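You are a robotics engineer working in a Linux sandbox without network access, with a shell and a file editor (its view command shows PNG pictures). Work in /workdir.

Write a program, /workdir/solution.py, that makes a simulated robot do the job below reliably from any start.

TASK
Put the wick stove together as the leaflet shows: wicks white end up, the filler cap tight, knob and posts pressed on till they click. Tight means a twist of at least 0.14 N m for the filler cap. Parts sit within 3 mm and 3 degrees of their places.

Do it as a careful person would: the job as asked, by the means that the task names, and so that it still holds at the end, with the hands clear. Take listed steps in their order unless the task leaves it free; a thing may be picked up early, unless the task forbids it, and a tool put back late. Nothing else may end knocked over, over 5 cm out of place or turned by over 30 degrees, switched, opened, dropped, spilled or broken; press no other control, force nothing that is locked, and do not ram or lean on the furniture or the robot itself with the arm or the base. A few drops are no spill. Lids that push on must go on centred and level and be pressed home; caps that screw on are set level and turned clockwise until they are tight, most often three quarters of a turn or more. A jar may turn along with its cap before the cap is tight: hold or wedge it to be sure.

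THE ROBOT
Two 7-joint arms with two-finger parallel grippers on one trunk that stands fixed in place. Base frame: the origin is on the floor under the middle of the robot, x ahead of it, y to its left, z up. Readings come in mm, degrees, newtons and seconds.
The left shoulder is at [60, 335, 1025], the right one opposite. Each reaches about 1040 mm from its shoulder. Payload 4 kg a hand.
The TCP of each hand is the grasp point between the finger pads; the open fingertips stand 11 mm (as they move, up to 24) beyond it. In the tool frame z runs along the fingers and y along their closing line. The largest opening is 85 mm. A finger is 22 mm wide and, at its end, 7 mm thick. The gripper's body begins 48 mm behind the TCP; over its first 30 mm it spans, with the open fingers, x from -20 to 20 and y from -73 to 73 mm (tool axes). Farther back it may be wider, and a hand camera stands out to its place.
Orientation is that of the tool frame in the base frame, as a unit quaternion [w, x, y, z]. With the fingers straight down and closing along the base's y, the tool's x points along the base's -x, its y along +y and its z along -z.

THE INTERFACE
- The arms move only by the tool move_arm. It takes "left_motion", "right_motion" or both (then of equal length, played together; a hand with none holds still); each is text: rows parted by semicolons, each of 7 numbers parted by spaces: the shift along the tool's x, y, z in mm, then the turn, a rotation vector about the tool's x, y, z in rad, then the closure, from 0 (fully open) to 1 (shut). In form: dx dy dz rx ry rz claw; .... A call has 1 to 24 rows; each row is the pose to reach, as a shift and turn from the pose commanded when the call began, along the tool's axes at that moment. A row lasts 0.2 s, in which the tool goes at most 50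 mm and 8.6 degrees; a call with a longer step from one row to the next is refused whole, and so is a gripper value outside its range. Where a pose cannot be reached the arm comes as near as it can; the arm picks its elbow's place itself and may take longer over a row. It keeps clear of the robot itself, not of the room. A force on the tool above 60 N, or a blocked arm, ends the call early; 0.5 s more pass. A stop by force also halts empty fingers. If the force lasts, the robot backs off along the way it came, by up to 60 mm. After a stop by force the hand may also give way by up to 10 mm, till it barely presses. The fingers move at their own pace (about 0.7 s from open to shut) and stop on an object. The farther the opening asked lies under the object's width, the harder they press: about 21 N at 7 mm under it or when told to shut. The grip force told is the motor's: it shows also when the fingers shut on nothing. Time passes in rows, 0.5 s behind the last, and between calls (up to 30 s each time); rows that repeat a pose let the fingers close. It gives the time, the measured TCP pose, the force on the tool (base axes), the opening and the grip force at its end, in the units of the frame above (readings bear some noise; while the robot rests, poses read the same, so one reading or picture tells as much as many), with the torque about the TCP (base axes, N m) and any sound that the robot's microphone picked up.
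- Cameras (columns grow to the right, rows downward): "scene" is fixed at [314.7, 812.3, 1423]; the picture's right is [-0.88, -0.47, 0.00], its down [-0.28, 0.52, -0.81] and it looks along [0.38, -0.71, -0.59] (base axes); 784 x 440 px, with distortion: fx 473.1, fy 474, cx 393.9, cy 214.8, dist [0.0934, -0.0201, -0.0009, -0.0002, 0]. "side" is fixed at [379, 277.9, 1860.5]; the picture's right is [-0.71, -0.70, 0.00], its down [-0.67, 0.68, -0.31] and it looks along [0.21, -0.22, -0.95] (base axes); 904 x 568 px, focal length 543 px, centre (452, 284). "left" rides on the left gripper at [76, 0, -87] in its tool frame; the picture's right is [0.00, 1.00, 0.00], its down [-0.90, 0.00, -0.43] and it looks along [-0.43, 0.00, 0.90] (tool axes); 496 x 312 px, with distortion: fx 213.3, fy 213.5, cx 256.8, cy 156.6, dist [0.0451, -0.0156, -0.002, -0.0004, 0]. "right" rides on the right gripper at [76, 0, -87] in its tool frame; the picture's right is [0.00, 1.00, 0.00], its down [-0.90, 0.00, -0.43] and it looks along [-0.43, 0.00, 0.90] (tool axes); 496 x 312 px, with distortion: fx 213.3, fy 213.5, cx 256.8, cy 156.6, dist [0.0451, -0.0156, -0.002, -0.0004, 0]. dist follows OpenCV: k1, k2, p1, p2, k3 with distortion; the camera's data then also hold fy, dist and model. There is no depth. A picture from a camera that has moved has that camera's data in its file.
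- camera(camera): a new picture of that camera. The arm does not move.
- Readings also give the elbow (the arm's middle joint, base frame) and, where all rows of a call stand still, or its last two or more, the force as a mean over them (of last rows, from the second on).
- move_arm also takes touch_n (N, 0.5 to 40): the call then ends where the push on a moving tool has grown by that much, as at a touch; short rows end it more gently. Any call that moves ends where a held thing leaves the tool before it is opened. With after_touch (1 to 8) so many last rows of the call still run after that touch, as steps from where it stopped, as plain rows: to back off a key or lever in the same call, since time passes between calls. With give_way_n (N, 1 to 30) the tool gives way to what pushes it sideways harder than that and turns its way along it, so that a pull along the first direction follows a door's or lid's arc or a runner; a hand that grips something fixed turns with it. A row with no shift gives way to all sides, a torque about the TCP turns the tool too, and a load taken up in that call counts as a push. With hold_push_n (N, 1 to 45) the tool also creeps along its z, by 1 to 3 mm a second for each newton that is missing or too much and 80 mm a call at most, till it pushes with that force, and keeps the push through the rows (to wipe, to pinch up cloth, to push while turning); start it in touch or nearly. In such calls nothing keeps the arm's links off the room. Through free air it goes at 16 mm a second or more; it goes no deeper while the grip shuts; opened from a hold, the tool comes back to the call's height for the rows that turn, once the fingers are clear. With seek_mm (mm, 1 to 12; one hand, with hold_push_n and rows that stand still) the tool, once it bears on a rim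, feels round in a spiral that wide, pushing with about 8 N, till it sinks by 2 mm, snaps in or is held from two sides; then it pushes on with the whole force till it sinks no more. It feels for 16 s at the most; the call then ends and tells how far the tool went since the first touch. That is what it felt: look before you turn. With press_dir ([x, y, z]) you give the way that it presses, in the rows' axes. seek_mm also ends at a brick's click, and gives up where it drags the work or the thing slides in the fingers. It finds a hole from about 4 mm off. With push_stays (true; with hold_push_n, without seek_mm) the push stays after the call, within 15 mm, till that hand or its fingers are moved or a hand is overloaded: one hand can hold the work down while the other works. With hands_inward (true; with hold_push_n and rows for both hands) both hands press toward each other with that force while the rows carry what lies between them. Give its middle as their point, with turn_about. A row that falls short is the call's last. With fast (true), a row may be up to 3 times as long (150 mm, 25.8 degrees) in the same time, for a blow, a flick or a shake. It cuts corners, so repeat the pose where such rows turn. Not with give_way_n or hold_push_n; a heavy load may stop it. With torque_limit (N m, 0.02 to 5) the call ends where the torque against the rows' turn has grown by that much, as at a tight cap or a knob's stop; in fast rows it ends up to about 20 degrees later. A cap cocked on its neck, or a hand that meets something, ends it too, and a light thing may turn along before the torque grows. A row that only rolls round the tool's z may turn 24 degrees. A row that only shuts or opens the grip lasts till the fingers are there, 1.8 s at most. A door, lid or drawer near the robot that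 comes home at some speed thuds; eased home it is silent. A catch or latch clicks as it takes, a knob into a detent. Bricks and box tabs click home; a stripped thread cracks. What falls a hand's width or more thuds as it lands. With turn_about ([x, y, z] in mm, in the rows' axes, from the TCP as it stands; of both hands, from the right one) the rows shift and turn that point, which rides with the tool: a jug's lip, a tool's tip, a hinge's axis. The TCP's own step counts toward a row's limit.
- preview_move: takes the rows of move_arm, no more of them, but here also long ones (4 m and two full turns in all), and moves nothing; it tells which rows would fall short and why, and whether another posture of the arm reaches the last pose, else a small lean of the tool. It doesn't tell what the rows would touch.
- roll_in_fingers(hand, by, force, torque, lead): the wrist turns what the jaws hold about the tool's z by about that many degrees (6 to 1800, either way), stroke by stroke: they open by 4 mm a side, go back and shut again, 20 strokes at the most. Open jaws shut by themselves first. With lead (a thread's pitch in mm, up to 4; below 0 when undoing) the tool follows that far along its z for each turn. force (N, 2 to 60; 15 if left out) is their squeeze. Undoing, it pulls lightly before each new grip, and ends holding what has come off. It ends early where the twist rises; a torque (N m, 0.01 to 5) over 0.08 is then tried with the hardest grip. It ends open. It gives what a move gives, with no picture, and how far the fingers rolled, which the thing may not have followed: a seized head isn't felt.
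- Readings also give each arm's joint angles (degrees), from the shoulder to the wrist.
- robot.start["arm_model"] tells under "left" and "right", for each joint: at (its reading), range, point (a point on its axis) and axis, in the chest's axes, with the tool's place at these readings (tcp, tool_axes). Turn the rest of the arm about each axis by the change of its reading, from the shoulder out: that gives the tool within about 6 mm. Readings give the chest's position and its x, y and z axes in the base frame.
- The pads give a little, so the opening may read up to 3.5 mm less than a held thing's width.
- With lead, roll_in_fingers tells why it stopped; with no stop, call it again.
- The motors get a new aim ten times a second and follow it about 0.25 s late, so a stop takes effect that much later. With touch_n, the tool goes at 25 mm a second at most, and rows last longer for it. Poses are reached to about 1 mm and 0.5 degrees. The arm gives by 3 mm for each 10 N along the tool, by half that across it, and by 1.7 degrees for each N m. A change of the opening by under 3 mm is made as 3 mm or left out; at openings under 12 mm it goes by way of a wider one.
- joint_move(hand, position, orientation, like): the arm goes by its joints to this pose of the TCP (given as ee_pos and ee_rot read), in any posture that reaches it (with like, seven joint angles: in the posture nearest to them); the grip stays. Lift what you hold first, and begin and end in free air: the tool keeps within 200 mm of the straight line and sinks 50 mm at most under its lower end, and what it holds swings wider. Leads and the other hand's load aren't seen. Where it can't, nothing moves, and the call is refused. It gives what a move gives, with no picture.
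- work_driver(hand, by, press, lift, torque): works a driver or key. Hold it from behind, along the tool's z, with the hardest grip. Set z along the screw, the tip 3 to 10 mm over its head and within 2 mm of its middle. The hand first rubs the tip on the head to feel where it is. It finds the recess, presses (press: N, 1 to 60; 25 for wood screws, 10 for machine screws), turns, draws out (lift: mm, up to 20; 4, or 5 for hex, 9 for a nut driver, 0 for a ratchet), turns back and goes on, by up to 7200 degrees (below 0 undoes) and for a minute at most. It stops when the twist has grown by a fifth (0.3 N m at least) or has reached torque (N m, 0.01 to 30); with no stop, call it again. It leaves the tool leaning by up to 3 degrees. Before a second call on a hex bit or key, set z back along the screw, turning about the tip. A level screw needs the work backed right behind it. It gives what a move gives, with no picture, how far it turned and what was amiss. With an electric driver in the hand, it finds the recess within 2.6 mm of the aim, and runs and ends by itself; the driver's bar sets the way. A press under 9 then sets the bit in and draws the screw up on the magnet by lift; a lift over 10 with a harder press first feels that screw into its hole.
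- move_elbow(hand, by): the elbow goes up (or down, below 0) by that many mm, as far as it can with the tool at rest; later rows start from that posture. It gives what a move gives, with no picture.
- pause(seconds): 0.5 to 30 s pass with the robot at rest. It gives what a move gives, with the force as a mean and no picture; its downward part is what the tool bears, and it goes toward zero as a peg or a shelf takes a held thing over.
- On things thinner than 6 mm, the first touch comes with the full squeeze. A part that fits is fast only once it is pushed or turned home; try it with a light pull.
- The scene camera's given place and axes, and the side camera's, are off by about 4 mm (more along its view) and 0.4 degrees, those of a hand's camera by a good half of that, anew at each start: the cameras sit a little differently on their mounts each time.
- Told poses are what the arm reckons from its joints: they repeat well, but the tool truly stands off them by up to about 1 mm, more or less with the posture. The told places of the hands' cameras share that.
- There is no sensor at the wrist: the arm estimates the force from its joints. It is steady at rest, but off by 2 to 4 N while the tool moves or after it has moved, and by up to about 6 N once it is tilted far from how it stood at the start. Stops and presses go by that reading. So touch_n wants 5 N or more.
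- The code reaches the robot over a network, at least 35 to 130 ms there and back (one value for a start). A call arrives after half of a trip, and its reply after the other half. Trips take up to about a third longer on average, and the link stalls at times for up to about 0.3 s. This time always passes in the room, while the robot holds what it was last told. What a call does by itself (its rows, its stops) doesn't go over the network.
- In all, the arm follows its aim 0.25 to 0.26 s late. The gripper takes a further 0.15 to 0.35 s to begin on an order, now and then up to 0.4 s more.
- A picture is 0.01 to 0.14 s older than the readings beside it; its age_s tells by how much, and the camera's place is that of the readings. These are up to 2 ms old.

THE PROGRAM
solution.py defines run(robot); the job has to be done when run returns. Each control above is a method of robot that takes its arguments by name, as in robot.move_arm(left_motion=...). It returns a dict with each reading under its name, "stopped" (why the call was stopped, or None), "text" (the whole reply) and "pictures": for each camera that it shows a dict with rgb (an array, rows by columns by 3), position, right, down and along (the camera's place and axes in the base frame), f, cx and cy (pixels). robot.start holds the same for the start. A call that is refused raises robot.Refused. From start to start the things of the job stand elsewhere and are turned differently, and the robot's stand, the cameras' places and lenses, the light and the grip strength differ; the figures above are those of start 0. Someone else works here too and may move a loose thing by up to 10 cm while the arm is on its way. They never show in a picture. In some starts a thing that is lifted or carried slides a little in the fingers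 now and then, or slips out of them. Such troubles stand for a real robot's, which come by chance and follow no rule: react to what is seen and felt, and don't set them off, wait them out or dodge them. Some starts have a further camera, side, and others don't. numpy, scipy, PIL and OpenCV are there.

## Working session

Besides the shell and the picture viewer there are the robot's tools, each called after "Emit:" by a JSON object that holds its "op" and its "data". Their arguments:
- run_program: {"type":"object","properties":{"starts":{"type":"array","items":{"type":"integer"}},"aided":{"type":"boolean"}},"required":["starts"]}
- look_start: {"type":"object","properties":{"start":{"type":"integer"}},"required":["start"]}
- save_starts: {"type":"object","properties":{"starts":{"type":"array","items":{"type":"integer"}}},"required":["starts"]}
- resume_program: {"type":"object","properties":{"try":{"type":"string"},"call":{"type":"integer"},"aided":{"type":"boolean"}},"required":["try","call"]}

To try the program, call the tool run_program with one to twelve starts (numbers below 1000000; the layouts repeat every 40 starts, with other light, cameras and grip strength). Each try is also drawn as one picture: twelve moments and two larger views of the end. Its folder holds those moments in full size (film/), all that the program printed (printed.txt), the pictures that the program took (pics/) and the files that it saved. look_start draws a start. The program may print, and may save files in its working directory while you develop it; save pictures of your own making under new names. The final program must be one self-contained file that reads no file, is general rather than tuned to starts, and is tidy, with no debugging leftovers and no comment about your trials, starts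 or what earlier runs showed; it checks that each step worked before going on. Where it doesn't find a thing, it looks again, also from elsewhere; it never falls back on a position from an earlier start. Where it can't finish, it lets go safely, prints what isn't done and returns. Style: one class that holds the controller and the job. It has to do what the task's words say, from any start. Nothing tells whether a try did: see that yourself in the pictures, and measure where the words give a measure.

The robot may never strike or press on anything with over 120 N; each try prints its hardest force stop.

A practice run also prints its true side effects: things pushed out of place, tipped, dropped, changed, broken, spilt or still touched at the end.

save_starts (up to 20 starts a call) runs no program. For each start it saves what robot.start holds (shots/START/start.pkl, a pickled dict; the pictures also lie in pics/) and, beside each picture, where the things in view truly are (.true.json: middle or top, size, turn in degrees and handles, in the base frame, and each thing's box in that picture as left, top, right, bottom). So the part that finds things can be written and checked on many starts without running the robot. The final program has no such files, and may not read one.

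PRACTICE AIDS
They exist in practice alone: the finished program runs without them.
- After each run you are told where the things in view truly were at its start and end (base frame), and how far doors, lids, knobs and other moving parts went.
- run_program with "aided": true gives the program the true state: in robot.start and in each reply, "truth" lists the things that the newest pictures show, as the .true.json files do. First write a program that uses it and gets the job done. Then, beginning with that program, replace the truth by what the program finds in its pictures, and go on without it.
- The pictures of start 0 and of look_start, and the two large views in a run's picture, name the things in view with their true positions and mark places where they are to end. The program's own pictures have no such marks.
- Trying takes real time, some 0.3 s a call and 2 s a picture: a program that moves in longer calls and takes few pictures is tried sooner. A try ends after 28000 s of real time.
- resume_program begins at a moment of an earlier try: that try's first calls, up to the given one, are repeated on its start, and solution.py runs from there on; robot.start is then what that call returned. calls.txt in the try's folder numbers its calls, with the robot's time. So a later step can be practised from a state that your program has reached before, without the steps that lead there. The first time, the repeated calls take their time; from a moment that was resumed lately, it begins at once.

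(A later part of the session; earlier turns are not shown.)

```bash
cd /workdir; cat src/g_job.py
```

```text
# ------------------------------------------------------------------ the job

class Trouble(Exception):
    """Something went otherwise than planned."""


class Missing(Trouble):
    """A part is not where it was thought to be."""


class StoveAssembly:
    """The controller of both arms, and the job that it does."""

    ATTEMPTS = 9
    FOUND = 0.18        # the least evidence for a thing in close views
    PRESENT = 0.12      # the least evidence for a part on the seat where it was put
    UNMOVED = 0.06      # the least evidence for a part where it has just been found
    TOUCH = 7           # N
    CLICK = 26          # N
    TIGHT = 0.2         # N m
    DETOUR = 18         # what it costs a plan that a part has to be set down once more
    TAPS = [(0, 0), (2, 0), (-2, 0), (0, 1.7), (0, -1.7), (4, 0), (-4, 0)]      # along and across the pads

    def __init__(self, robot):
        self.robot, self.reading = robot, robot.start
        chest = np.array(robot.start["chest position"])
        self.arms = [Record(name=name, side=side, shoulder=chest + [60, 335 * side, 0], parked=False, opening=OPEN,
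                            load=None, mount=CAMERA, white=None) for name, side in zip(HANDS, (1, -1))]
        self.things, self.stove, self.bench, self.backdrop = [], None, None, None
        self.steps = [Record(name=name, seat=seat, done=False) for name, seat in STEPS]
        self.outlooks, self.reference, self.stands = [], [], []

    # -------------------------------------------------------------- the steps

    def run(self):
        try:
            self.take_stock()
            for name in dict.fromkeys(step.name for step in self.steps):
                if MODELS[name].rod:
                    self.find_rods(name)
                while self.open_steps(name):
                    self.complete(name)
        except Exception as trouble:
            print(f"Stopped: {trouble}.")
        self.withdraw()
        left = [step.name for step in self.steps if not step.done]
        print("Not done: " + ", ".join(left) + "." if left else "The stove is put together.")

    def open_steps(self, name):
        return [step for step in self.steps if step.name == name and not step.done]

    def open_seats(self, name):
        return [self.stove.pose @ step.seat for step in self.open_steps(name)]

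    def complete(self, name):
        """Work until one more part of a kind is seen to be fitted, finding it anew after each trouble."""
        for _ in range(self.ATTEMPTS):
            part = min((thing for thing in self.loose() if thing.name == name),
                       key=lambda thing: (thing.setbacks > 2, thing.sure, norm(middle(thing) - middle(self.stove))))
            try:
                self.bring(part)
                return self.secure(part)
            except (Trouble, self.robot.Refused) as trouble:
                print(f"{part.name}: {trouble}.")
                self.empty_hands()
                part.setbacks += 1
                part.sure, part.lost = False, part.lost or isinstance(trouble, Missing) or part.setbacks % 3 == 0
        raise Trouble(f"the {name} could not be fitted")

    def bring(self, part):
        """Get a part onto a seat, laying it down in between if it can't be turned upright in one go."""
        if not part.sure:
            self.locate(part)
        in_place = self.step_of(part)
        if in_place and (part.fast or part.name != "post"):
            return
        plan = self.plan_fitting(part, self.others(part))
        if not (plan or in_place):
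            self.lay_aside(part)
            self.locate(part)
            plan = self.plan_fitting(part, self.others(part))
        if not plan:
            raise Trouble("there is no way to take it")
        self.pick(part, plan)
        if not in_place:
            self.insert(plan.arm, plan)
        if part.shape.clicks:
            self.press(plan.arm, part)
        if part.name == "post" and not part.fast:
            raise Trouble("it doesn't click")
        self.release(plan.arm)
        self.confirm(part, plan.arm)
        if not (part.shape.clicks or part.shape.sinks):
            self.inspect(part)

    def secure(self, part):
        """Finish the step of a part that is on its seat."""
        step = self.step_of(part)
        if not step:
            raise Trouble("it doesn't sit on its seat")
        if part.name == "filler cap":
            self.tighten(part)
        elif part.name == "knob" and not part.fast:
            self.press_from_above(part)
        part.seated, part.views, step.done = True, [], True

    def step_of(self, part):
        """The open step on whose seat a part is."""
        for step in self.open_steps(part.name):
            if misfit(part.shape, part.pose, self.stove.pose @ step.seat) < 1:
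                return step
        return None

    # -------------------------------------------------------------- what stands where

    def loose(self):
        return [thing for thing in self.things if thing.name in dict(STEPS) and not thing.seated]

    def assembly(self):
        return [self.stove] + [thing for thing in self.things if thing.seated]

    def others(self, part=None):
        return [thing for thing in self.things if thing is not part and not thing.lost]

    def region(self, centre, reach, height=0):
        """The corners of a space to search: on the table round a centre, and up to a height over the board."""
        x, y, level = self.stove.pose[:3, 3]
        low, high = np.clip([centre[:2] - reach, centre[:2] + reach], (x - 255, y - 650), (x + 205, y + 475))
        return np.r_[low, level - BOARD_THICKNESS], np.r_[high, level + height]

    def everywhere(self, shape, height=0):
        """All the space in which a thing may be: the board for a block, the table for a part."""
        if shape.level:
            return self.region(middle(self.stove) - [45, 0, 0], (155, 375))
        return self.region(middle(self.stove), np.inf, height)

    def take_stock(self):
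        """Find the stove, the two blocks with their wicks and posts, and the other parts."""
        self.place_stove(self.find_stove())
        shape, rough = self.stove.shape, self.stove.pose[:3, 3]
        for arm, (x, y) in product(self.arms, [(-70, 400), (100, 340), (100, 120), (-70, 110)]):
            self.outlooks.append(self.outlook([arm], rough[None] + [x, arm.side * y, 0], 410, 10))
        views = self.survey()
        self.place_stove(search(shape, views, rough - [40, 40, 24], rough + [40, 40, 24], [])[0])
        edges = apply(self.stove.pose, shape.edges[:, :3])
        close = [self.look_from(*self.outlook([arm], edges, 270, 25)) for arm in self.arms[::-1]]
        self.place_stove(fitted(shape, self.stove.pose, views + close, [3, 3, 3, 0.01, 0.01, 2]))
        if evidence(shape, self.stove.pose, close) < self.FOUND:
            raise Trouble("the stove isn't where it seemed to be")
        for name in ("wick rack", "post rack", "heat shield", "pan support", "outer chimney", "inner chimney",
                     "flame spreader", "filler cap", "knob"):
            pose, _ = search(MODELS[name], views, *self.everywhere(MODELS[name]), self.things)
            self.things.append(make_thing(name, pose))

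    def find_rods(self, name):
        """Look closely at the block of wicks or posts, and keep views of the bench from before any of them is taken."""
        rack = next(thing for thing in self.things if thing.name == f"{name} rack")
        for _ in range(self.ATTEMPTS):
            try:
                self.locate(rack)
                break
            except Missing:
                rack.lost = True
        else:
            raise Trouble(f"the {name}s are nowhere to be seen")
        rods = [make_thing(name, rack.pose @ shift(*stand)) for stand in STANDS[name]]
        for rod in rods:
            rod.sure, rod.views = True, rack.views
        self.things = [thing for thing in self.things if thing is not rack]
        self.things += [make_thing(f"{name} block", rack.pose), *rods]
        self.stands = [make_thing(name, rod.pose) for rod in rods]
        self.reference = self.survey()

    def find_stove(self):
        """A rough pose of the stove from the first pictures or, failing that, from new ones."""
        pictures = self.robot.start["pictures"]
        for arm in self.arms:
            self.rest(arm)
        for x in (450, 600, None):
            views = [make_view(pictures[name], camera_pose(pictures[name]), tool, OPEN) for name, tool in
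                     [("scene", None)] + [(hand, camera_pose(pictures[hand]) @ inv(CAMERA)) for hand in HANDS]]
            for view in views:
                view.white = board_colour([view])
            pose, score = search(MODELS["stove"], views, [400, -350, 690], [950, 350, 790], [])
            if score > 0.15:
                return pose
            if x:
                for arm in self.arms:
                    self.rest(arm, shift(x, 200 * arm.side, 1100) @ turn(y=-20) @ turn(z=180) @ DOWN)
                pictures = {name: self.robot.camera(camera=name)["pictures"][name] for name in ("scene", *HANDS)}
                for arm in self.arms:
                    self.rest(arm)
        raise Trouble("the stove is nowhere to be seen")

    def place_stove(self, pose):
        board = shift(*pose[:3, 3])
        self.stove, self.backdrop = make_thing("stove", pose), make_thing("backdrop", board)
        self.bench = make_thing("bench", board)
        self.things = [self.stove, self.bench, make_thing("counter", board), make_thing("pot", board)]

    def locate(self, part):
        """Find a part from close by. A lost one is first looked for in the holes near it, then all round."""
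        shape, wide = part.shape, []
        if shape.rod and self.find_in_holes(part):
            return
        if part.lost or shape.rod:
            wide = self.survey()
            self.update_others(part, wide)
        seats = self.open_seats(part.name)
        if wide:
            near = self.region(middle(part), 130, top(self.stove) - self.stove.pose[2, 3])
            regions = [near] * (not shape.level) + [self.everywhere(shape, 20)] * bool(part.decoys)
            part.pose, _ = max((search(shape, wide, *region, self.others(part), seats, part.decoys)
                                for region in regions), key=lambda pair: pair[1])
            part.lost = False
        part.views = self.look_closely([part])
        height = max(0, bottom(part) - self.stove.pose[2, 3]) + 15 * bool(wide)
        region = self.region(middle(part), 30 if shape.rod else 60, height)
        pose, score = search(shape, part.views + wide * shape.rod, *region, self.others(part), seats, guess=part.pose)
        self.require(part, score, self.FOUND, "it isn't where it seemed to be")
        if part.name == "post" and abs(pose[2, 2]) < 0.9:
            ways = np.array([pose, pose @ shape.flip @ shift(z=shape.height - shape.clicks)])
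            glints = sum(glint(ways, view, self.others(part)) for view in part.views)
            pose = ways[np.argmax(glints + 0.1 * ways[:, :3, 2] @ part.heading + [0.01, 0])]
        part.pose, part.sure = shift(z=max(0, -clearance(shape, pose, [self.bench]))) @ pose, True

    @staticmethod
    def require(part, score, least, complaint):
        """Give a place up if too little speaks for the part there; the more often it was missed, the less will do."""
        if score < least * max(0.92 ** len(part.decoys), 0.7):
            part.decoys.append(middle(part))
            raise Missing(complaint)

    def find_in_holes(self, rod):
        """Whether a lost rod stands in one of the empty holes near where it was last."""
        holes = [make_thing(rod.name, pose) for pose in self.open_seats(rod.name)] + self.stands
        fellows = [thing for thing in self.others(rod) if thing.name == rod.name]
        holes = [hole for hole in holes
                 if norm((middle(hole) - middle(rod))[:2]) < 45 and clearance(rod.shape, hole.pose, fellows) > 0]
        if not holes:
            return False
        views, known = self.look_closely(holes), self.others(rod)
        pose, score = max((try_hole(rod.shape, hole.pose, views, known) for hole in holes), key=lambda pair: pair[1])
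        if score > self.FOUND:
            rod.pose, rod.views, rod.sure, rod.lost = pose, views, True, False
        return rod.sure

    def update_others(self, part, views):
        """Follow the stove if it has been pushed aside, and the loose parts that somebody has moved."""
        motion = fit(self.assembly(), views, [8, 8, 0.1, 0.01, 0.01, 5], (8, 8, 6, 4, 3, 2, 1.5), self.others(part))
        if misfit(self.stove.shape, motion @ self.stove.pose, self.stove.pose) > 0.7:
            for thing in self.assembly():
                thing.pose = motion @ thing.pose
        for thing in self.loose():
            if thing is not part and not thing.shape.rod:
                known = self.others(thing)
                pose, score = search(thing.shape, views, *self.region(middle(thing), 110), known)
                if score > 1.5 * evidence(thing.shape, thing.pose, views, 0, known):
                    thing.pose, thing.sure = pose, False

    # -------------------------------------------------------------- looking

    def outlook(self, arms, target, distance, *wishes):
        for extra in (0, 60, 140):
            found = plan_look(arms, target, distance + extra, self.others() + [self.backdrop], *wishes)
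            if found:
                return found
        raise Trouble("it is out of the hands' sight")

    def survey(self):
        """Views of the whole bench, always from the same places. The first ones also calibrate the cameras."""
        shots = []
        for arm, tool in self.outlooks:
            self.travel(arm, tool, OPEN)
            shots.append(self.shoot(arm))
        for arm in self.arms:
            if arm.white is None:
                own = [shot for shot in shots if shot.arm is arm]
                arm.mount = calibrate([shot.picture for shot in own], own[0].opening)
                arm.white = board_colour([self.develop(shot) for shot in own])
        views = [self.develop(shot) for shot in shots]
        for view in views:
            view.trust = np.where(shows_table(view, self.bench), 1, 0.4).astype(np.float16)
        for view, old in zip(views, self.reference):
            view.before = old, self.stove.pose[2, 3] + 28
        return views

    def look_closely(self, things):
        """Views of some things from new sides.

        A knob or cap gets four, which show its ends; all else gets two. Rows of rods and fallen rods are seen across.
        """
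        shape, pose, views = things[0].shape, things[0].pose, things[0].views[-1:]
        points = np.concatenate([apply(thing.pose, shape.points if shape.level else shape.spots) for thing in things])
        across = pose[:3, 0] * shape.level + np.cross(pose[:3, 2], UP) * shape.rod
        axis, count = (pose[:3, 2], 4) if shape.mouth else (across, 2)
< truncated lines 299-363 >
...0, bottom(part) - self.stove.pose[2, 3] + 15)
        pose, _ = search(shape, views, *region, known, [part.pose])
        if min(misfit(shape, pose, place) for place in [part.pose] + self.open_seats(part.name)) > 1:
            raise Trouble("it sits askew")

    # -------------------------------------------------------------- handling parts

    def plan(self, part, targets, tolls, drops, known):
        """A plan that keeps well off the back of the table or, failing that, one that doesn't."""
        return (plan_transfer(self.arms, part, targets, tolls, drops, known + [self.backdrop])
                or plan_transfer(self.arms, part, targets, tolls, drops, known))

    def plan_fitting(self, part, known):
        """The plan for the first open seat that is easy to get to, or else the best one."""
        plans = []
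        for seat in self.open_seats(part.name):
            plans += filter(None, [self.plan(part, [seat], [0], part.shape.drops, known)])
            if plans and plans[-1].cost < 3.5:
                break
        return min(plans, key=lambda plan: plan.cost, default=None)

    def pick(self, part, plan):
        """Take a last look at a part from just behind the grasp, then take it."""
        arm, shape, known = plan.arm, part.shape, self.others(part)
        self.travel(arm, plan.pose @ plan.grasp @ shift(z=-HOVER), plan.opening)
        view = self.look(arm)
        sigma = [1.5, 1.5, 0.5, 1, 1, 1] if abs(plan.pose[2, 2]) > 0.995 else [1.5, 1.5, 1.5, 2, 2, 2]
        part.pose = fitted(shape, plan.pose, [view] + part.views, sigma, blockers=known)
        self.require(part, presence(shape, part.pose, [view], known), self.UNMOVED, "it is no longer in its place")
        grasp = part.pose @ plan.grasp
        self.go(arm, grasp @ shift(z=-HOVER + 10))
        if self.go(arm, grasp, 4, self.TOUCH) and norm((self.tool(arm) - grasp)[:3, 3]) > 2.5:
            self.go(arm, grasp @ shift(z=-HOVER))
            raise Missing("the fingers met something on their way")
        if shape.rod and abs(part.pose[2, 2]) < 0.3:      # it lies, and is pinched best from the ground up
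            self.go(arm, shift(z=-4) @ grasp, 1, self.TOUCH)
            self.go(arm, shift(z=0.5) @ self.tool(arm))
        x, _, z = (inv(self.tool(arm)) @ grasp)[:3, 3]
        self.set_fingers(arm, 0)
        if not self.holds(arm, plan.grip):
            self.set_fingers(arm, max(plan.opening, self.width(arm) + 6))
            self.go(arm, grasp @ shift(z=-HOVER))
            raise Missing("the fingers missed it")
        arm.load = Record(part=part, grip=plan.grip, hold=shift(x, 0, z) @ inv(plan.grasp), home=self.tool(arm))
        part.heading = np.zeros(3)

    def holds(self, arm, grip):
        return self.width(arm) > 1 and abs(self.width(arm) - grip.width) < 3.5

    @staticmethod
    def carrying(arm, pose, height=0):
        """The tool pose that has the load at a height over a pose."""
        return shift(z=height) @ pose @ inv(arm.load.hold)

    def insert(self, arm, plan):
        """Line the load up over its seat by sight and lower it by feel, trying a little aside if it meets the rim."""
        part, shape = arm.load.part, arm.load.part.shape
        over = shift(z=shape.rise) @ plan.goal
        self.travel(arm, self.carrying(arm, over))
        for _ in range(2):
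            if shape.rod:
                self.go(arm, self.carrying(arm, plan_showing(arm, over, self.others(part))), 10)
            view = self.look(arm)
            self.sight(arm, view)
            ray = part.pose[:3, 3] - view.eye
            self.go(arm, self.carrying(arm, over), 10)
            self.go(arm, self.carrying(arm, plan.goal, shape.entry + 7), 4, self.TOUCH)
            view = self.look(arm)
            if plan.grip.y:
                self.sight(arm, view)
            goal = self.register(view) @ plan.goal
            across = self.tool(arm)[:3, 1]
            for x, y in self.TAPS:
                aim = shift(*x * np.cross(across, UP) + y * across) @ goal
                self.go(arm, self.carrying(arm, aim, shape.entry + 4), 5, self.TOUCH)
                self.go(arm, self.carrying(arm, aim, plan.drop or -8), 1.3, self.TOUCH)
                height = (part.pose - goal)[2, 3]
                if height < plan.drop + (8 if shape.rod else 3):
                    part.pose = plan.goal
                    return
                if shape.rod and -12 < height - shape.entry < 18 and abs(height - shape.entry) > 2.5:
                    arm.load.hold = inv(self.tool(arm)) @ shift(*ray * (shape.entry - height) / ray[2]) @ part.pose
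                self.go(arm, shift(z=4) @ self.tool(arm))
            self.go(arm, self.carrying(arm, over), 10)
        raise Trouble("it doesn't go onto its seat")

    def press(self, arm, part):
        """Push a part straight down from a light touch, and listen for its click."""
        pose = part.pose
        self.go(arm, shift(z=-21) @ self.tool(arm), 1, self.CLICK)
        part.pose, part.fast = pose, part.fast or "snap" in self.reading["text"]

    def release(self, arm):
        """Take the push off the load, let go of it and draw back."""
        load, arm.load = arm.load, None
        push = self.reading[f"{arm.name}_contact_force"][2]
        if push > 5:
            self.call(arm, inv(self.tool(arm)) @ shift(z=[0.7 * (push - 3)] * 2) @ self.tool(arm))
        self.set_fingers(arm, load.grip.release)
        self.go(arm, self.tool(arm) @ shift(z=-HOVER), 10)

    def plan_aside(self, part):
        """The plan to set a part down on a free spot, if possible so that it can go to its seat from there."""
        shape, known, plans = part.shape, self.others(part), []
        crowd = [thing for thing in known if thing is not self.bench]
        spots = self.stove.pose[:3, 3] + np.r_[grid(span(-160, 60, 20), span(-380, 360, 20), [0]),
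                                               grid(span(-160, 60, 20), span(-580, -520, 20), [-BOARD_THICKNESS])]
        merits = separation(crowd, spots + 15 * UP, shape.radius + 70) - norm(spots[:, :2] - [560, 0], axis=1) / 20
        turns = np.array([*turn(z=np.arange(0, 360, 45)) @ turn(y=90)] + [np.eye(4)] * (not shape.rod))
        rests = shift(z=-apply(turns, shape.points - shape.middle)[..., 2].min(1)) @ turns @ shift(*-shape.middle)
        while merits.max() > shape.radius / 2 and not any(plan.cost < self.DETOUR for plan in plans):
            spot = spots[merits.argmax()]
            merits[norm(spots - spot, axis=1) < 170] = 0
            targets = shift(*spot) @ rests
            onward = [self.plan_fitting(make_thing(part.name, pose), known) for pose in targets]
            tolls = np.where(clearance(shape, targets, crowd) < 10, np.inf,
                             [plan.cost if plan else self.DETOUR for plan in onward])
            plans += filter(None, [self.plan(part, targets, tolls, (0,) if shape.rod else (0, 4, 8), known)])
        return min(plans, key=lambda plan: plan.cost, default=None)

    def lay_aside(self, part):
        plan = self.plan_aside(part)
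        if not plan:
            raise Trouble("there is no way to take it")
        self.pick(part, plan)
        self.set_down(plan.arm, self.carrying(plan.arm, plan.goal, plan.drop))

    def set_down(self, arm, tool):
        self.travel(arm, shift(z=15) @ tool)
        self.go(arm, shift(z=-4) @ tool, 1.3, self.TOUCH)
        self.release(arm)

    def upright_tool(self, part, height, opening, stroke=0):
        """The arm and upright tool pose that suit best to work on a part, with the fingertips at a height on it."""
        centre = shift(*apply(part.pose, height * UP[None])[0])
        tools = centre @ turn(z=np.arange(0, 360, 5)) @ DOWN @ shift(z=-fingertip(opening))
        swept = tools[:, None] @ turn(z=span(0, stroke, 30))
        gaps = room(swept, opening + 10, self.others(part)).min(1)
        costs = [effort(arm, swept, HOVER).max(1) + crowding(gaps) - gaps / 10 + 0.3 * arm.parked for arm in self.arms]
        which, index = np.unravel_index(np.argmin(costs), np.shape(costs))
        if np.isinf(costs[which][index]):
            raise Trouble("it is out of reach")
        return self.arms[which], tools[index]

    def press_from_above(self, knob):
        """Press the knob home with the tips of the shut fingers."""
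        arm, tool = self.upright_tool(knob, knob.shape.clicks + 3, 0)
        self.travel(arm, shift(z=HOVER) @ tool, 0)
        self.go(arm, tool, 4, self.TOUCH)
        self.go(arm, shift(z=-9) @ tool, 1.3, self.TOUCH)
        self.press(arm, knob)
        self.go(arm, shift(z=HOVER) @ tool)
        if not knob.fast:
            raise Trouble("it doesn't click")

    def tighten(self, cap):
        """Screw the cap down in short strokes, which keep the fingers off the burner, till it stands three twists."""
        seat = self.stove.pose @ shift(*NECK, 90)
        cap.pose = seat
        arm, tool = self.upright_tool(cap, -2, 30, 65)
        self.travel(arm, shift(z=HOVER) @ tool, 42)
        tool = self.register(self.look(arm)) @ tool
        self.go(arm, shift(z=HOVER - 10) @ tool)
        if self.go(arm, tool, 4, self.TOUCH):
            raise Trouble("the fingers met something on their way")
        stops = 0
        for _ in range(32):
            self.reading = self.robot.roll_in_fingers(hand=arm.name, by=60, force=20, torque=self.TIGHT, lead=2)
            stops = stops + 1 if self.reading["stopped"] else 0
            self.set_fingers(arm, 39)
            self.go(arm, tool)
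            if stops == 3:
                break
        self.go(arm, shift(z=HOVER) @ tool)
        if stops < 3:
            raise Trouble("it doesn't come tight")
        cap.pose = shift(z=-6) @ seat
        self.confirm(cap, arm)

    def empty_hands(self):
        """Set back whatever a hand still holds or, failing that, lower it onto what is under it."""
        for arm in self.arms:
            with suppress(Trouble):
                if arm.load:
                    arm.load.part.heading = -(arm.load.home @ arm.load.hold)[:3, 2]
                    self.set_down(arm, arm.load.home)
            with suppress(Trouble):
                if arm.load:
                    drop = bottom(arm.load.part) - bottom(self.stove) + BOARD_THICKNESS
                    self.go(arm, shift(z=-drop) @ self.tool(arm), 4, self.TOUCH)
            if arm.load:
                self.release(arm)

    def withdraw(self):
        try:
            self.empty_hands()
            for arm in self.arms:
                self.park(arm)
        except (Trouble, self.robot.Refused) as trouble:
            print(f"A hand is not clear: {trouble}.")

    # -------------------------------------------------------------- moving

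    def tool(self, arm):
        pose = shift(*self.reading[f"{arm.name}_ee_pos"])
        pose[:3, :3] = Rotation.from_quat(np.roll(self.reading[f"{arm.name}_ee_rot"], -1)).as_matrix()
        return pose

    def width(self, arm):
        return self.reading[f"{arm.name}_grip_width"]

    def call(self, arm, steps, **options):
        """One call of move_arm, with steps from where the tool is. Notices when the load is gone."""
        rows = np.c_[steps[:, :3, 3], np.radians(rotation_vector(steps)), np.full(len(steps), 1 - arm.opening / OPEN)]
        text = "; ".join(" ".join(f"{value:.4f}" for value in row) for row in rows)
        self.reading = self.robot.move_arm(**{f"{arm.name}_motion": text}, **options)
        arm.parked, stopped = False, self.reading["stopped"] or ""
        if arm.load:
            arm.load.part.pose = self.tool(arm) @ arm.load.hold
            arm.load.part.fast |= "snap" in self.reading["text"]
            if "left the tool" in stopped or not self.holds(arm, arm.load.grip):
                arm.load.part.lost, arm.load = True, None
                raise Missing("it slipped out of the fingers")
        return stopped

    def follow(self, arm, tools, touch=None):
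        """Pass through tool poses and come to rest. Tells whether a touch of that many N ended the move."""
        options = {"touch_n": touch} if touch else {}
        for first in range(0, len(tools), 23):
            leg = tools[first:first + 23]
            stopped = self.call(arm, inv(self.tool(arm)) @ np.r_[leg, leg[-1:]], **options)
            if touch and "as much as was asked" in stopped:
                return True
            if stopped or norm((self.tool(arm) - leg[-1])[:3, 3]) > 12 + (touch or 0) / 2:
                raise Trouble("the arm didn't get there")
        return False

    def go(self, arm, goal, step=35, touch=None):
        return self.follow(arm, interpolate(arm, [self.tool(arm), goal], step), touch)

    def set_fingers(self, arm, opening):
        arm.opening = opening
        self.call(arm, np.array([np.eye(4)] * 2))

    def travel(self, arm, goal, opening=None):
        """Rise, cross over everything, and come down with care. Loose parts may have been moved to anywhere."""
        for other in self.arms:
            if other is not arm:
                self.park(other)
        load = arm.load
        opening = self.width(arm) if opening is None else opening
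        known = self.others(load and load.part)
        floor = max([top(thing) for thing in self.loose() if not (thing.shape.rod or thing.lost)]
                    + [self.stove.pose[2, 3] + thing.shape.height * thing.lost for thing in self.things])
        points = apply(load.hold, load.part.shape.points) if load else np.zeros((0, 3))
        for caution in ((floor, MARGIN if load and load.part.shape.rod else 30), (0, MARGIN)):
            route = plan_route(arm, self.tool(arm), goal, max(opening, self.width(arm)), points, known, *caution)
            if strain(arm.shoulder, route[1:]).max() < np.inf:
                break
        if route[0, 2, 3] > self.tool(arm)[2, 3] + 1:
            self.go(arm, route[0], 20 if load else 35)
        arm.opening = arm.opening if load else opening
        self.follow(arm, interpolate(arm, [self.tool(arm), *route[1:]], 35))
        if route[-1, 2, 3] > goal[2, 3] + 1 and self.go(arm, goal, 20, 10):
            raise Trouble("the hand met something on its way")

    @staticmethod
    def resting_pose(arm):
        return shift(*REST * [1, arm.side, 1]) @ turn(z=180) @ DOWN

    def park(self, arm):
        if not arm.parked:
            self.travel(arm, self.resting_pose(arm), OPEN)
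            self.rest(arm)

    def rest(self, arm, tool=None):
        """Go by the joints, through free air, to a posture with the elbow up and the wrist unwound."""
        arm.parked, tool = tool is None, self.resting_pose(arm) if tool is None else tool
        orientation = np.roll(Rotation.from_matrix(tool[:3, :3]).as_quat(), 1)
        self.reading = self.robot.joint_move(hand=arm.name, position=tool[:3, 3].tolist(),
                                             orientation=orientation.tolist(), like=[0, 10, 0, 90, 0, 80, 0])


def run(robot):
    StoveAssembly(robot).run()
```

```bash
cd /workdir; sed -n 295,368p src/g_job.py; cat src/e_search.py
```

```text
        shape, pose, views = things[0].shape, things[0].pose, things[0].views[-1:]
        points = np.concatenate([apply(thing.pose, shape.points if shape.level else shape.spots) for thing in things])
        across = pose[:3, 0] * shape.level + np.cross(pose[:3, 2], UP) * shape.rod
        axis, count = (pose[:3, 2], 4) if shape.mouth else (across, 2)
        for _ in range(count):
            place = self.outlook(self.arms, points, 175 + 0.4 * np.ptp(points, axis=0).max(), 30, views, axis)
            views.append(self.look_from(*place))
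        return views[-count:]

    def look_from(self, arm, tool):
        self.travel(arm, tool, OPEN)
        return self.look(arm)

    def look(self, arm):
        return self.develop(self.shoot(arm))

    def shoot(self, arm):
        picture = self.robot.camera(camera=arm.name)["pictures"][arm.name]
        tool = camera_pose(picture) @ inv(CAMERA)
        tool[:3, 3] = self.tool(arm)[:3, 3]
        return Record(arm=arm, picture=picture, tool=tool, opening=self.width(arm))

    @staticmethod
    def develop(shot):
        view = make_view(shot.picture, shot.tool @ shot.arm.mount, shot.tool, shot.opening)
        view.white = shot.arm.white
        return view

    def register(self, view):
        """The small motion that takes the stove as it is known to the stove as one view shows it."""
        return fit(self.assembly(), [view], [1.2, 1.2, 0.4, 0.1, 0.1, 0.3], blockers=self.others())

    def sight(self, arm, view):
        """See how the load sits in the fingers, which let it slide and swivel; one held by its wall droops, too."""
        tool, load = self.tool(arm), arm.load
        shape, known, wall = load.part.shape, self.others(load.part), bool(load.grip.y)
        pads = tool @ shift(z=fingertip(load.grip.width) - load.grip.depth)
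        pivot = shift(*pads[:3, 3]) @ swing(tool[:3, 2], -UP) @ shift(*-tool[:3, 3]) @ tool
        blind = shape.rod and angle(view.eye - load.part.pose[:3, 3], UP) < 7
        sigma = [0.3, 0.2, 0.1, 0.2, 0.15, 0.4] if blind else [0.6, 0.2, 0.9, 0.4 + 0.8 * wall, 2, 0.4]
        slide, droop, swivel = grid(span(0, 16, 4), span(-9 * wall, 9 * wall, 1.5), span(-6 * wall, 6 * wall, 2)).T
        poses = shift(z=-slide) @ pivot @ turn(droop, swivel) @ inv(pivot) @ tool @ load.hold
        odds = np.maximum(1 - slide / (10 if shape.rod else 34), 0.68) - abs(droop) / 100 - abs(swivel) / 200
        best = np.argsort(-evidence(shape, poses, [view], 2, known, 2) * odds)[:6]
        options = dict(reaches=(6, 4, 3, 2, 1.5, 1.5), blockers=known, pivot=pivot)
        poses = np.array([fitted(shape, pose, [view], sigma, **options) for pose in poses[best]])
        scores = evidence(shape, poses, [view], 0, known)
        if shape.radius > 45 and not shape.rod and scores.max() < 0.15:
            raise Trouble("it has turned in the fingers")
        load.part.pose = poses[np.argmax(scores * odds[best])]
        load.hold = inv(tool) @ load.part.pose

    def confirm(self, part, arm):
        """See where a part that was just let go has come to rest."""
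        view, known = self.look(arm), self.others(part)
        motion = self.register(view)
        pose = fitted(part.shape, motion @ part.pose, [view], [1, 1, 1, 1, 1, 0.5], blockers=known)
        part.pose, part.views = inv(motion) @ pose, [view]
        if not part.fast and presence(part.shape, pose, [view], known) < self.PRESENT:
            raise Missing("it can't be seen on its seat")

    def inspect(self, part):
        """Look at a part on its seat from two more sides, which show if it sits askew or beside its hole."""
        shape, views, known = part.shape, self.look_closely([part]), self.others(part)
        if shape.rod:
            if try_hole(shape, part.pose, views, known)[1] < self.FOUND:
                raise Missing("it isn't in its hole")
            return
        region = self.region(middle(part), 20, bottom(part) - self.stove.pose[2, 3] + 15)
        pose, _ = search(shape, views, *region, known, [part.pose])
        if min(misfit(shape, pose, place) for place in [part.pose] + self.open_seats(part.name)) > 1:
            raise Trouble("it sits askew")

    # -------------------------------------------------------------- handling parts


# ------------------------------------------------------------------ finding things

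def board_colour(views):
    """The colour of the largest bright surface in the views; if it is burnt out, its hue is taken from its shade."""
    pixels = np.concatenate([view.image[view.free] for view in views]) + 1
    low, high = np.percentile(pixels[:, 2], [76, 92])
    white = np.median(pixels[(pixels[:, 2] >= low) & (pixels[:, 2] <= high)], axis=0)
    same_hue = np.ptp(np.log(pixels / white), axis=1) < 0.2
    shade = pixels[same_hue & (pixels.max(1) < 240) & (pixels[:, 2] > 0.7 * white[2])]
    if white.max() > 245 and len(shade) > 100:
        white = np.median(shade / shade[:, 2:], axis=0) * white[2]
    return white


def shows_table(view, bench):
    """The pixels that have the table behind them rather than the room."""
    table = bench.shape.solids[-1]
    low, high = apply(bench.pose, np.array([table.low, table.high]))
    rows, columns = np.indices(view.free.shape)
    rays = np.dstack([columns, rows, 1 + 0 * rows]) @ (view.pose[:3, :3] @ inv(view.lens)).T
    spots = view.eye + rays * (view.eye[2] - high[2]) / np.maximum(-rays[..., 2:], 1e-3)
    return ((spots > low) & (spots < high))[..., :2].all(2)


def colour_map(view, colour):
    """How well each pixel matches a colour, from 0 to 1."""
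    if colour not in view.maps:
        r, g, b = np.log((cv2.GaussianBlur(view.image, (0, 0), 0.7) + 8) / (view.white + 8)).transpose(2, 0, 1)
        misses = [sum(((value - value.clip(*limits)) / scale) ** 2 for value, limits, scale
                      in zip((r - g, b - g, (r + g + b) / 3), ranges, (0.06, 0.06, 0.15)))
                  for ranges in COLOURS[colour]]
        view.maps[colour] = (view.trust * np.exp(-np.min(misses, axis=0))).astype(np.float16)
    return view.maps[colour]


def change_map(view):
    """How much each pixel differs from an earlier picture from the same place, from 0 to 1."""
    if "change" not in view.maps:
        old, level = view.before
        step = np.outer(view.eye - old.eye, UP) / (level - view.eye[2])
        warp = old.lens @ old.pose[:3, :3].T @ (np.eye(3) + step) @ view.pose[:3, :3] @ inv(view.lens)
        then = cv2.warpPerspective(old.tone, warp, view.free.shape[::-1], flags=cv2.INTER_CUBIC | cv2.WARP_INVERSE_MAP)
        now, then = (cv2.GaussianBlur(tone, (0, 0), 0.8) for tone in (view.tone, then))
        noise = np.median(norm(now - then - cv2.blur(now - then, (15, 15)), axis=2)[view.free])
        broad = cv2.medianBlur((128 + 2 * (now - then)).clip(0, 255).astype(np.uint8), 19) / np.float32(2) - 64
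        slope = norm(np.hypot(*np.gradient(then, axis=(0, 1))), axis=2)
        change = np.maximum(norm(now - then - broad, axis=2) - 1.5 * noise - 0.4 * slope, 0)
        view.maps["change"] = change / (change + 2 * noise + 2)
    return view.maps["change"]


def sheen_map(view):
    """How much bluer each pixel is than its surroundings, from 0 to 1: steel that lies flat mirrors the ceiling."""
    if "sheen" not in view.maps:
        blue = (128 + 2 * cv2.GaussianBlur(view.tone[..., 2] - view.tone[..., 0], (0, 0), 0.7)).clip(0, 255)
        excess = np.maximum(blue - cv2.medianBlur(blue.astype(np.uint8), 23) - 6, 0)
        view.maps["sheen"] = excess / (excess + 25)
    return view.maps["sheen"]


def cue_map(shape, view):
    """What gives a thing away: its main colour or, for a thin shiny rod, that it wasn't there before."""
    if shape.rod:
        return change_map(view) if view.before else None
    return colour_map(view, shape.colour)


def fresh_cue_map(shape, view, known):
    """The cue, played down where a known thing of the same colour accounts for it."""
    weight = np.ones(view.free.shape, np.float32)
    for thing in known:
        if thing.shape.colour == shape.colour and not (shape.rod or thing.shape.rod or thing.shape.level):
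            pixels = project(view, apply(thing.pose, thing.shape.points)).clip(-5000, 5000)
            cv2.fillConvexPoly(weight, cv2.convexHull(pixels.astype(np.int32)), 0.5)
    return weight * cue_map(shape, view)


def edge_map(view, spread):
    """How clearly there is an edge near each pixel, from 0 to 1, for eight directions of its normal."""
    if spread not in view.maps:
        dx, dy = (ndimage.gaussian_filter(view.tone, (0.8, 0.8, 0), order) for order in ((0, 1, 0), (1, 0, 0)))
        slopes = [norm(dx * x + dy * y, axis=2) for x, y in zip(*np.float32(polar(1, np.arange(0, 180, 22.5))))]
        grain = cv2.GaussianBlur(np.min(slopes, axis=0), (0, 0), 4)
        layers = []
        for k, slope in enumerate(slopes):
            contrast = np.maximum(slope - slopes[k - 4] - 1.6 * grain, 0)
            layer = contrast / (contrast + 1.5 + cv2.GaussianBlur(slope, (0, 0), 4))
            wide = cv2.dilate(layer, np.ones((2 * spread + 1,) * 2, np.uint8))
            layers.append((layer + cv2.GaussianBlur(wide, (0, 0), 0.4 + spread / 2) * 2) / 3)
        view.maps[spread] = np.dstack(layers).astype(np.float16)
    return view.maps[spread]


def coverage(points, views, maps, blockers=()):
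    """The mean of one map per view over the places where the views show some points."""
    total, count = 0, 0
    for view, values in zip(views, maps):
        if values is not None:
            index = pixel_index(view, project(view, points))
            shown = unblocked(points, view.free[index], view.eye, blockers)
            total, count = total + (values[index] * shown).sum(-1, float), count + shown.sum(-1)
    return total / (count + 0.4 * points.shape[-2])


def evidence(shape, poses, views, spread=0, blockers=(), stride=1):
    """How well the pictures bear out a model at each pose: its edges, weighed by its cue."""
    found, expected = 0, 0
    for view in views:
        edges = outline(shape, poses, view, blockers, stride)
        layer = np.round(np.arctan2(edges.normals[..., 1], edges.normals[..., 0]) / np.pi * 8).astype(int) % 8
        found += (edge_map(view, spread)[(*pixel_index(view, edges.pixels), layer)] * edges.lengths).sum(-1)
        expected += (edges.lengths.sum(-1) + 0.5 * edges.exposed + 0.5 * edges.whole / len(views)) / 2
    if shape.rod:
        steel = apply(poses, line((0, 0, 0), (0, 0, shape.solids[0].high), 3)[:, :3])
        found *= 1 + coverage(steel, views, [sheen_map(view) for view in views], blockers) * (1 - poses[..., 2, 2] ** 2)
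    maps = [cue_map(shape, view) for view in views]
    if all(values is None for values in maps):
        return found / expected
    cue = coverage(apply(poses, shape.spots[::stride]), views, maps, blockers)
    return found / expected * (2 * cue if shape.rod else 0.25 + 0.9 * cue)


def presence(shape, pose, views, known):
    """How well close views bear out a thing at one pose. A wick in a hole differs from the hole by its white end."""
    score = evidence(shape, pose, views, 0, known)
    if shape.solids[-1].colour == "cotton":
        end = apply(pose, grid([-2, 0, 2], [-2, 0, 2], [shape.height]))
        score *= 0.6 + 1.6 * coverage(end, views, [colour_map(view, "cotton") for view in views], known)
    return score


def try_hole(shape, hole, views, known):
    """The pose of a rod that would stand in a hole, and how well close views bear it out."""
    pose = fitted(shape, hole, views, [1, 1, 0.5, 1.5, 1.5, 0.1], blockers=known)
    return pose, presence(shape, pose, views, known)


def proposals(shape, views, low, high, turns, known):
    """For each orientation, the poses at which most of the model's main colour stands out in the views.

    Its middle lies between low and high in x and y, its lowest point between them in z.
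    """
    cell = shape.cell
    pad = int(shape.radius / cell) + 2
    count = np.ceil((high - low) / cell).astype(int) + 1
    lowest = apply(turns, shape.points - shape.middle)[..., 2].min(1)
    spots = apply(turns, shape.spots - shape.middle) - lowest[:, None, None] * UP
    steps = np.round(spots / cell).astype(int) + [pad, pad, 0]
    size = count + [2 * pad, 2 * pad, steps[..., 2].max()]
    views = [view for view in views if view.before or not shape.rod]
    maps, volume = [fresh_cue_map(shape, view, known) for view in views], np.zeros(np.roll(size, 1), np.float32)
    for z, layer in enumerate(volume):
        cells = low + cell * (grid(np.arange(size[0]), np.arange(size[1]), [z]) - [pad, pad, 0]).reshape(*size[:2], 3)
        layer[:] = coverage(cells[:, :, None], views, maps)
        around, busy = ndimage.gaussian_filter(layer, 3), layer > 0.1
        layer[busy] *= separation(known, cells[busy], 1) > 0
        layer -= 0.7 * around
    poses = []
    for rotation, offsets, foot in zip(turns, steps, lowest):
        match = sum(volume[z:z + count[2], x:x + count[0], y:y + count[1]] for x, y, z in offsets)
        best = match.max(0)
        x, y = np.nonzero(best == ndimage.maximum_filter(best, 5))
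        top = np.argsort(-best[x, y])[:2 + 600 // len(turns)]
        places = low + cell * np.c_[x[top], y[top], match[:, x[top], y[top]].argmax(0)] - foot * UP
        poses.append(shift(*places.T) @ rotation @ shift(*-shape.middle))
    return np.concatenate(poses)


def distinct(shape, poses, scores, count):
    """The best poses that differ from one another, not all in one place."""
    marks = apply(poses, shape.middle + np.array([[0, 0, 0], [0, 0, 20], [20 * bool(shape.spin), 0, 0]]))
    scores, chosen = scores.copy(), []
    while len(chosen) < count and scores.max() > 0:
        chosen.append(scores.argmax())
        gaps = norm(marks - marks[chosen[-1]], axis=2)
        scores *= np.where(gaps.max(1) < 9, 0, np.where(gaps[:, 0] < 40, 0.94, 1))
    return poses[chosen]


def clearance(shape, poses, known):
    """The gap between a thing and the nearest known one; below 0 where they overlap."""
    return separation(known, apply(poses, np.concatenate([shape.edges[::2, :3], shape.spots])), 12).min(-1)


def footing(shape, poses, known):
    """1 where a thing stands or lies on something; less where it leans, floats, sinks in or is off the table."""
    lean = shape.radius * np.radians((angle(poses[..., :3, 2], UP) + 45) % 90 - 45)
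    upright = 1 / (1 + (lean / 75) ** 2)
    if not known:
        return upright
    gap = clearance(shape, poses, known)
    off = separation(known, apply(poses, shape.middle[None]) - 300 * UP, 1)[..., 0] > 0
    return upright * (0.5 + 0.5 / (1 + (gap / np.where(gap > 0, 8, 6)) ** 2)) * np.where(off, 0.5, 1)


def steadiness(shape, pose, known):
    """1 where a thing has its middle over what it touches; less where it would topple."""
    points = apply(pose, np.concatenate([shape.edges[:, :3], shape.points]))
    gaps = separation(known, points, 20)
    contacts = (points - apply(pose, shape.middle[None]))[gaps < gaps.min() + 2.5, :2]
    overhang = max(0, (contacts @ np.array(polar(1, np.arange(0, 360, 15)))).min(0).max())
    return 0.7 + 0.3 / (1 + (5 * overhang / shape.radius) ** 2)


def climb(shape, poses, views, known):
    """Better each pose by trying others around it, in ever smaller steps."""
    random = np.random.default_rng(0)
    lean = min(14, np.degrees(1.5 * shape.cell / shape.radius))
    size = np.array([shape.cell] * 3 + [lean * (not shape.level)] * 2 + [lean])
    for scale, spread in ((1, 2), (0.8, 2), (0.6, 1), (0.4, 1), (0.3, 1)):
        steps = (random.normal(size=(50, 6)) * size * scale * (np.arange(50) > 0)[:, None]).T
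        tries = poses[:, None] @ shift(*shape.middle) @ shift(*steps[:3]) @ turn(*steps[3:]) @ shift(*-shape.middle)
        scores = [evidence(shape, some, views, spread, stride=2) * footing(shape, some, known)
                  for some in np.split(tries, range(4, len(tries), 4))]
        poses = tries[np.arange(len(poses)), np.concatenate(scores).argmax(1)]
    return poses


def laid_down(shape, pose, known):
    """The nearest pose in which a thing stands or lies flat on what is under it."""
    axis = pose[:3, 2]
    flat = np.sign(axis[2]) * UP if abs(axis[2]) > 0.7 else axis * [1, 1, 0]
    centre = shift(*apply(pose, shape.middle[None])[0])
    pose = centre @ swing(axis, flat) @ inv(centre) @ pose
    heights = shift(z=np.arange(9, -9, -0.5)) @ pose
    return heights[np.argmax(clearance(shape, heights, known) < 0.25)]


def settle(shape, pose, views, known, flat):
    """Fit a rough pose to the pictures, flat on its support or at any lean, and find its turn about its axis."""
    sigma = [5, 5, 0.1 if known else 5, 0.01, 0.01, 8] if flat else [5, 5, 5, 10, 10, 10]
    if flat and known:
        pose = laid_down(shape, pose, known)
    pose = fitted(shape, pose, views, sigma, blockers=known)
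    if shape.spin:
        turned = pose @ turn(z=np.arange(0, shape.spin, 2))
        pose = fitted(shape, turned[evidence(shape, turned, views, 1).argmax()], views, sigma, blockers=known)
    return right_way_round(shape, pose, views, known) if shape.rod else pose


def right_way_round(shape, pose, views, known):
    """Slide a rod along its axis, either end first, to where its ends match the pictures best.

    When it lies, a wick's white end is less blue than its steel, and a post's round pin has a glint.
    """
    ends = np.array([np.eye(4), shape.flip])
    poses = (pose @ shift(z=np.arange(-24, 25))[:, None] @ ends).reshape(-1, 4, 4)
    scores = evidence(shape, poses, views, 0, known) * footing(shape, poses, known) * (1 + 0.2 * poses[:, 2, 2] ** 3)
    if shape.solids[1].colour == "cotton":
        blueness = [view.tone[..., 2] - view.tone[..., 0] for view in views]
        body, end = (coverage(apply(poses, skin(s, 2.5, inset=True)), views, blueness, known) for s in shape.solids)
        cue = np.tanh((body - end) / 20)
    else:
        cue = 2 * np.tanh(sum(glint(poses, view, known) for view in views))
    return poses[np.argmax(scores * (1 + cue * (1 - poses[:, 2, 2] ** 2)))]


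def glint(poses, view, known):
    """How much the brightest spot on a post's pin outshines what lies on every side of it, at each pose."""
    axis = apply(poses, grid([0], [0], range(153, 169)))
    across = np.cross(poses[0, :3, 2], unit(view.eye - axis.mean((0, 1))))
    pixels = project(view, axis[:, :, None] + np.arange(-7, 8)[:, None] * unit(across))
    grey = cv2.remap(view.image, pixels.reshape(len(poses), -1, 2).astype(np.float32), None, cv2.INTER_LINEAR)
    patches = sliding_window_view(np.log(grey.mean(-1) + 30).reshape(pixels.shape[:-1]), (11, 11), (1, 2))
    sides = [patches[..., :5, 5], patches[..., 6:, 5], patches[..., 5, :5], patches[..., 5, 6:]]
    excess = (patches[..., 5, 5] - np.min(sides, -1).max(0)).max((1, 2))
    shown = unblocked(axis, view.free[pixel_index(view, project(view, axis))], view.eye, known).all(1)
    return np.maximum(excess - 0.05, 0) * shown * norm(across) ** 4


def wrong_way_round(shape, pose, views, known):
    """Whether a thing is likely the other way up.

    A knob or cap is, if the end that should be hollow looks plain or the other one hollow.
    Other things whose ends differ hardly ever stand on their heads.
    """
    if not shape.mouth:
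        return pose[2, 2] < -0.9 and not (shape.reversible or shape.rod)
    vote = 0
    for view, (z, outward) in product(views, ((0, -1), (shape.height, 1))):
        face = apply(pose, skin(tube(shape.mouth, z, z), 1.5))
        facing = outward * pose[:3, 2] @ unit(view.eye - face.mean(0))
        index = pixel_index(view, project(view, face))
        if facing > 0.25 and unblocked(face, view.free[index], view.eye, known).all():
            dark, bright = np.percentile(view.image[index].max(1) + 10, [8, 75])
            vote += outward * facing * (0.78 - dark / bright)
    return vote > 0


def search(shape, views, low, high, known, sockets=(), decoys=(), guess=None):
    """The pose of a thing that the views bear out best, and how well they do.

    It rests on something in the region from low to high, or sits in one of the sockets.
    Decoys are places where it has been looked for in vain.
    """
    def likelihood(poses):
        misses = sum(norm(apply(poses, shape.middle[None])[..., 0, :] - decoy, axis=-1) < 25 for decoy in decoys)
        taken = separation([thing for thing in known if thing.shape is shape], apply(poses, shape.spots), 1) < 1
        return footing(shape, poses, known) * 0.7 ** misses * (taken.mean(-1) < 0.3)

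    axes = directions(15)
    axes = axes[axes[:, 2] > -0.1] if shape.reversible else axes
    turns = turn(z=np.arange(0, shape.spin, shape.spin / 36)) if shape.level else swing(UP, axes)
    poses = proposals(shape, views, np.array(low, float), np.array(high, float), turns, known)
    scores = [evidence(shape, some, views, 2, stride=2) * likelihood(some) for some in np.array_split(poses, 8)]
    poses = distinct(shape, poses, np.concatenate(scores) + 1e-6, 16)
    poses = climb(shape, poses, views, known)
    poses = distinct(shape, poses, evidence(shape, poses, views, 1) * likelihood(poses) + 1e-6, 6)
    if not (shape.level or shape.reversible or shape.rod):
        poses = np.concatenate([poses, poses[:2] @ shape.flip])
    if guess is not None:
        poses = np.concatenate([poses, [guess]])
    if shape.mouth:
        centre = shift(*apply(poses[0], shape.middle[None])[0])
        poses = np.concatenate([poses, centre @ swing(UP, directions(30)) @ shift(*-shape.middle)])
    found = []
    for pose, flat in product(poses, [True] if shape.level else [True, False]):
        pose = settle(shape, pose, views, known, flat)
        odds = likelihood(pose) * (1 if flat else 0.95 * steadiness(shape, pose, known))
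        odds *= 0.7 if wrong_way_round(shape, pose, views, known) else 1
        found.append((pose, odds * evidence(shape, pose, views, 0, known)))
    for pose in sockets:
        pose = fitted(shape, pose, views, [1.5, 1.5, 2, 1, 1, 1], blockers=known)
        found.append((pose, 1.05 * evidence(shape, pose, views, 0, known)))
    return max(found, key=lambda pair: pair[1])
```

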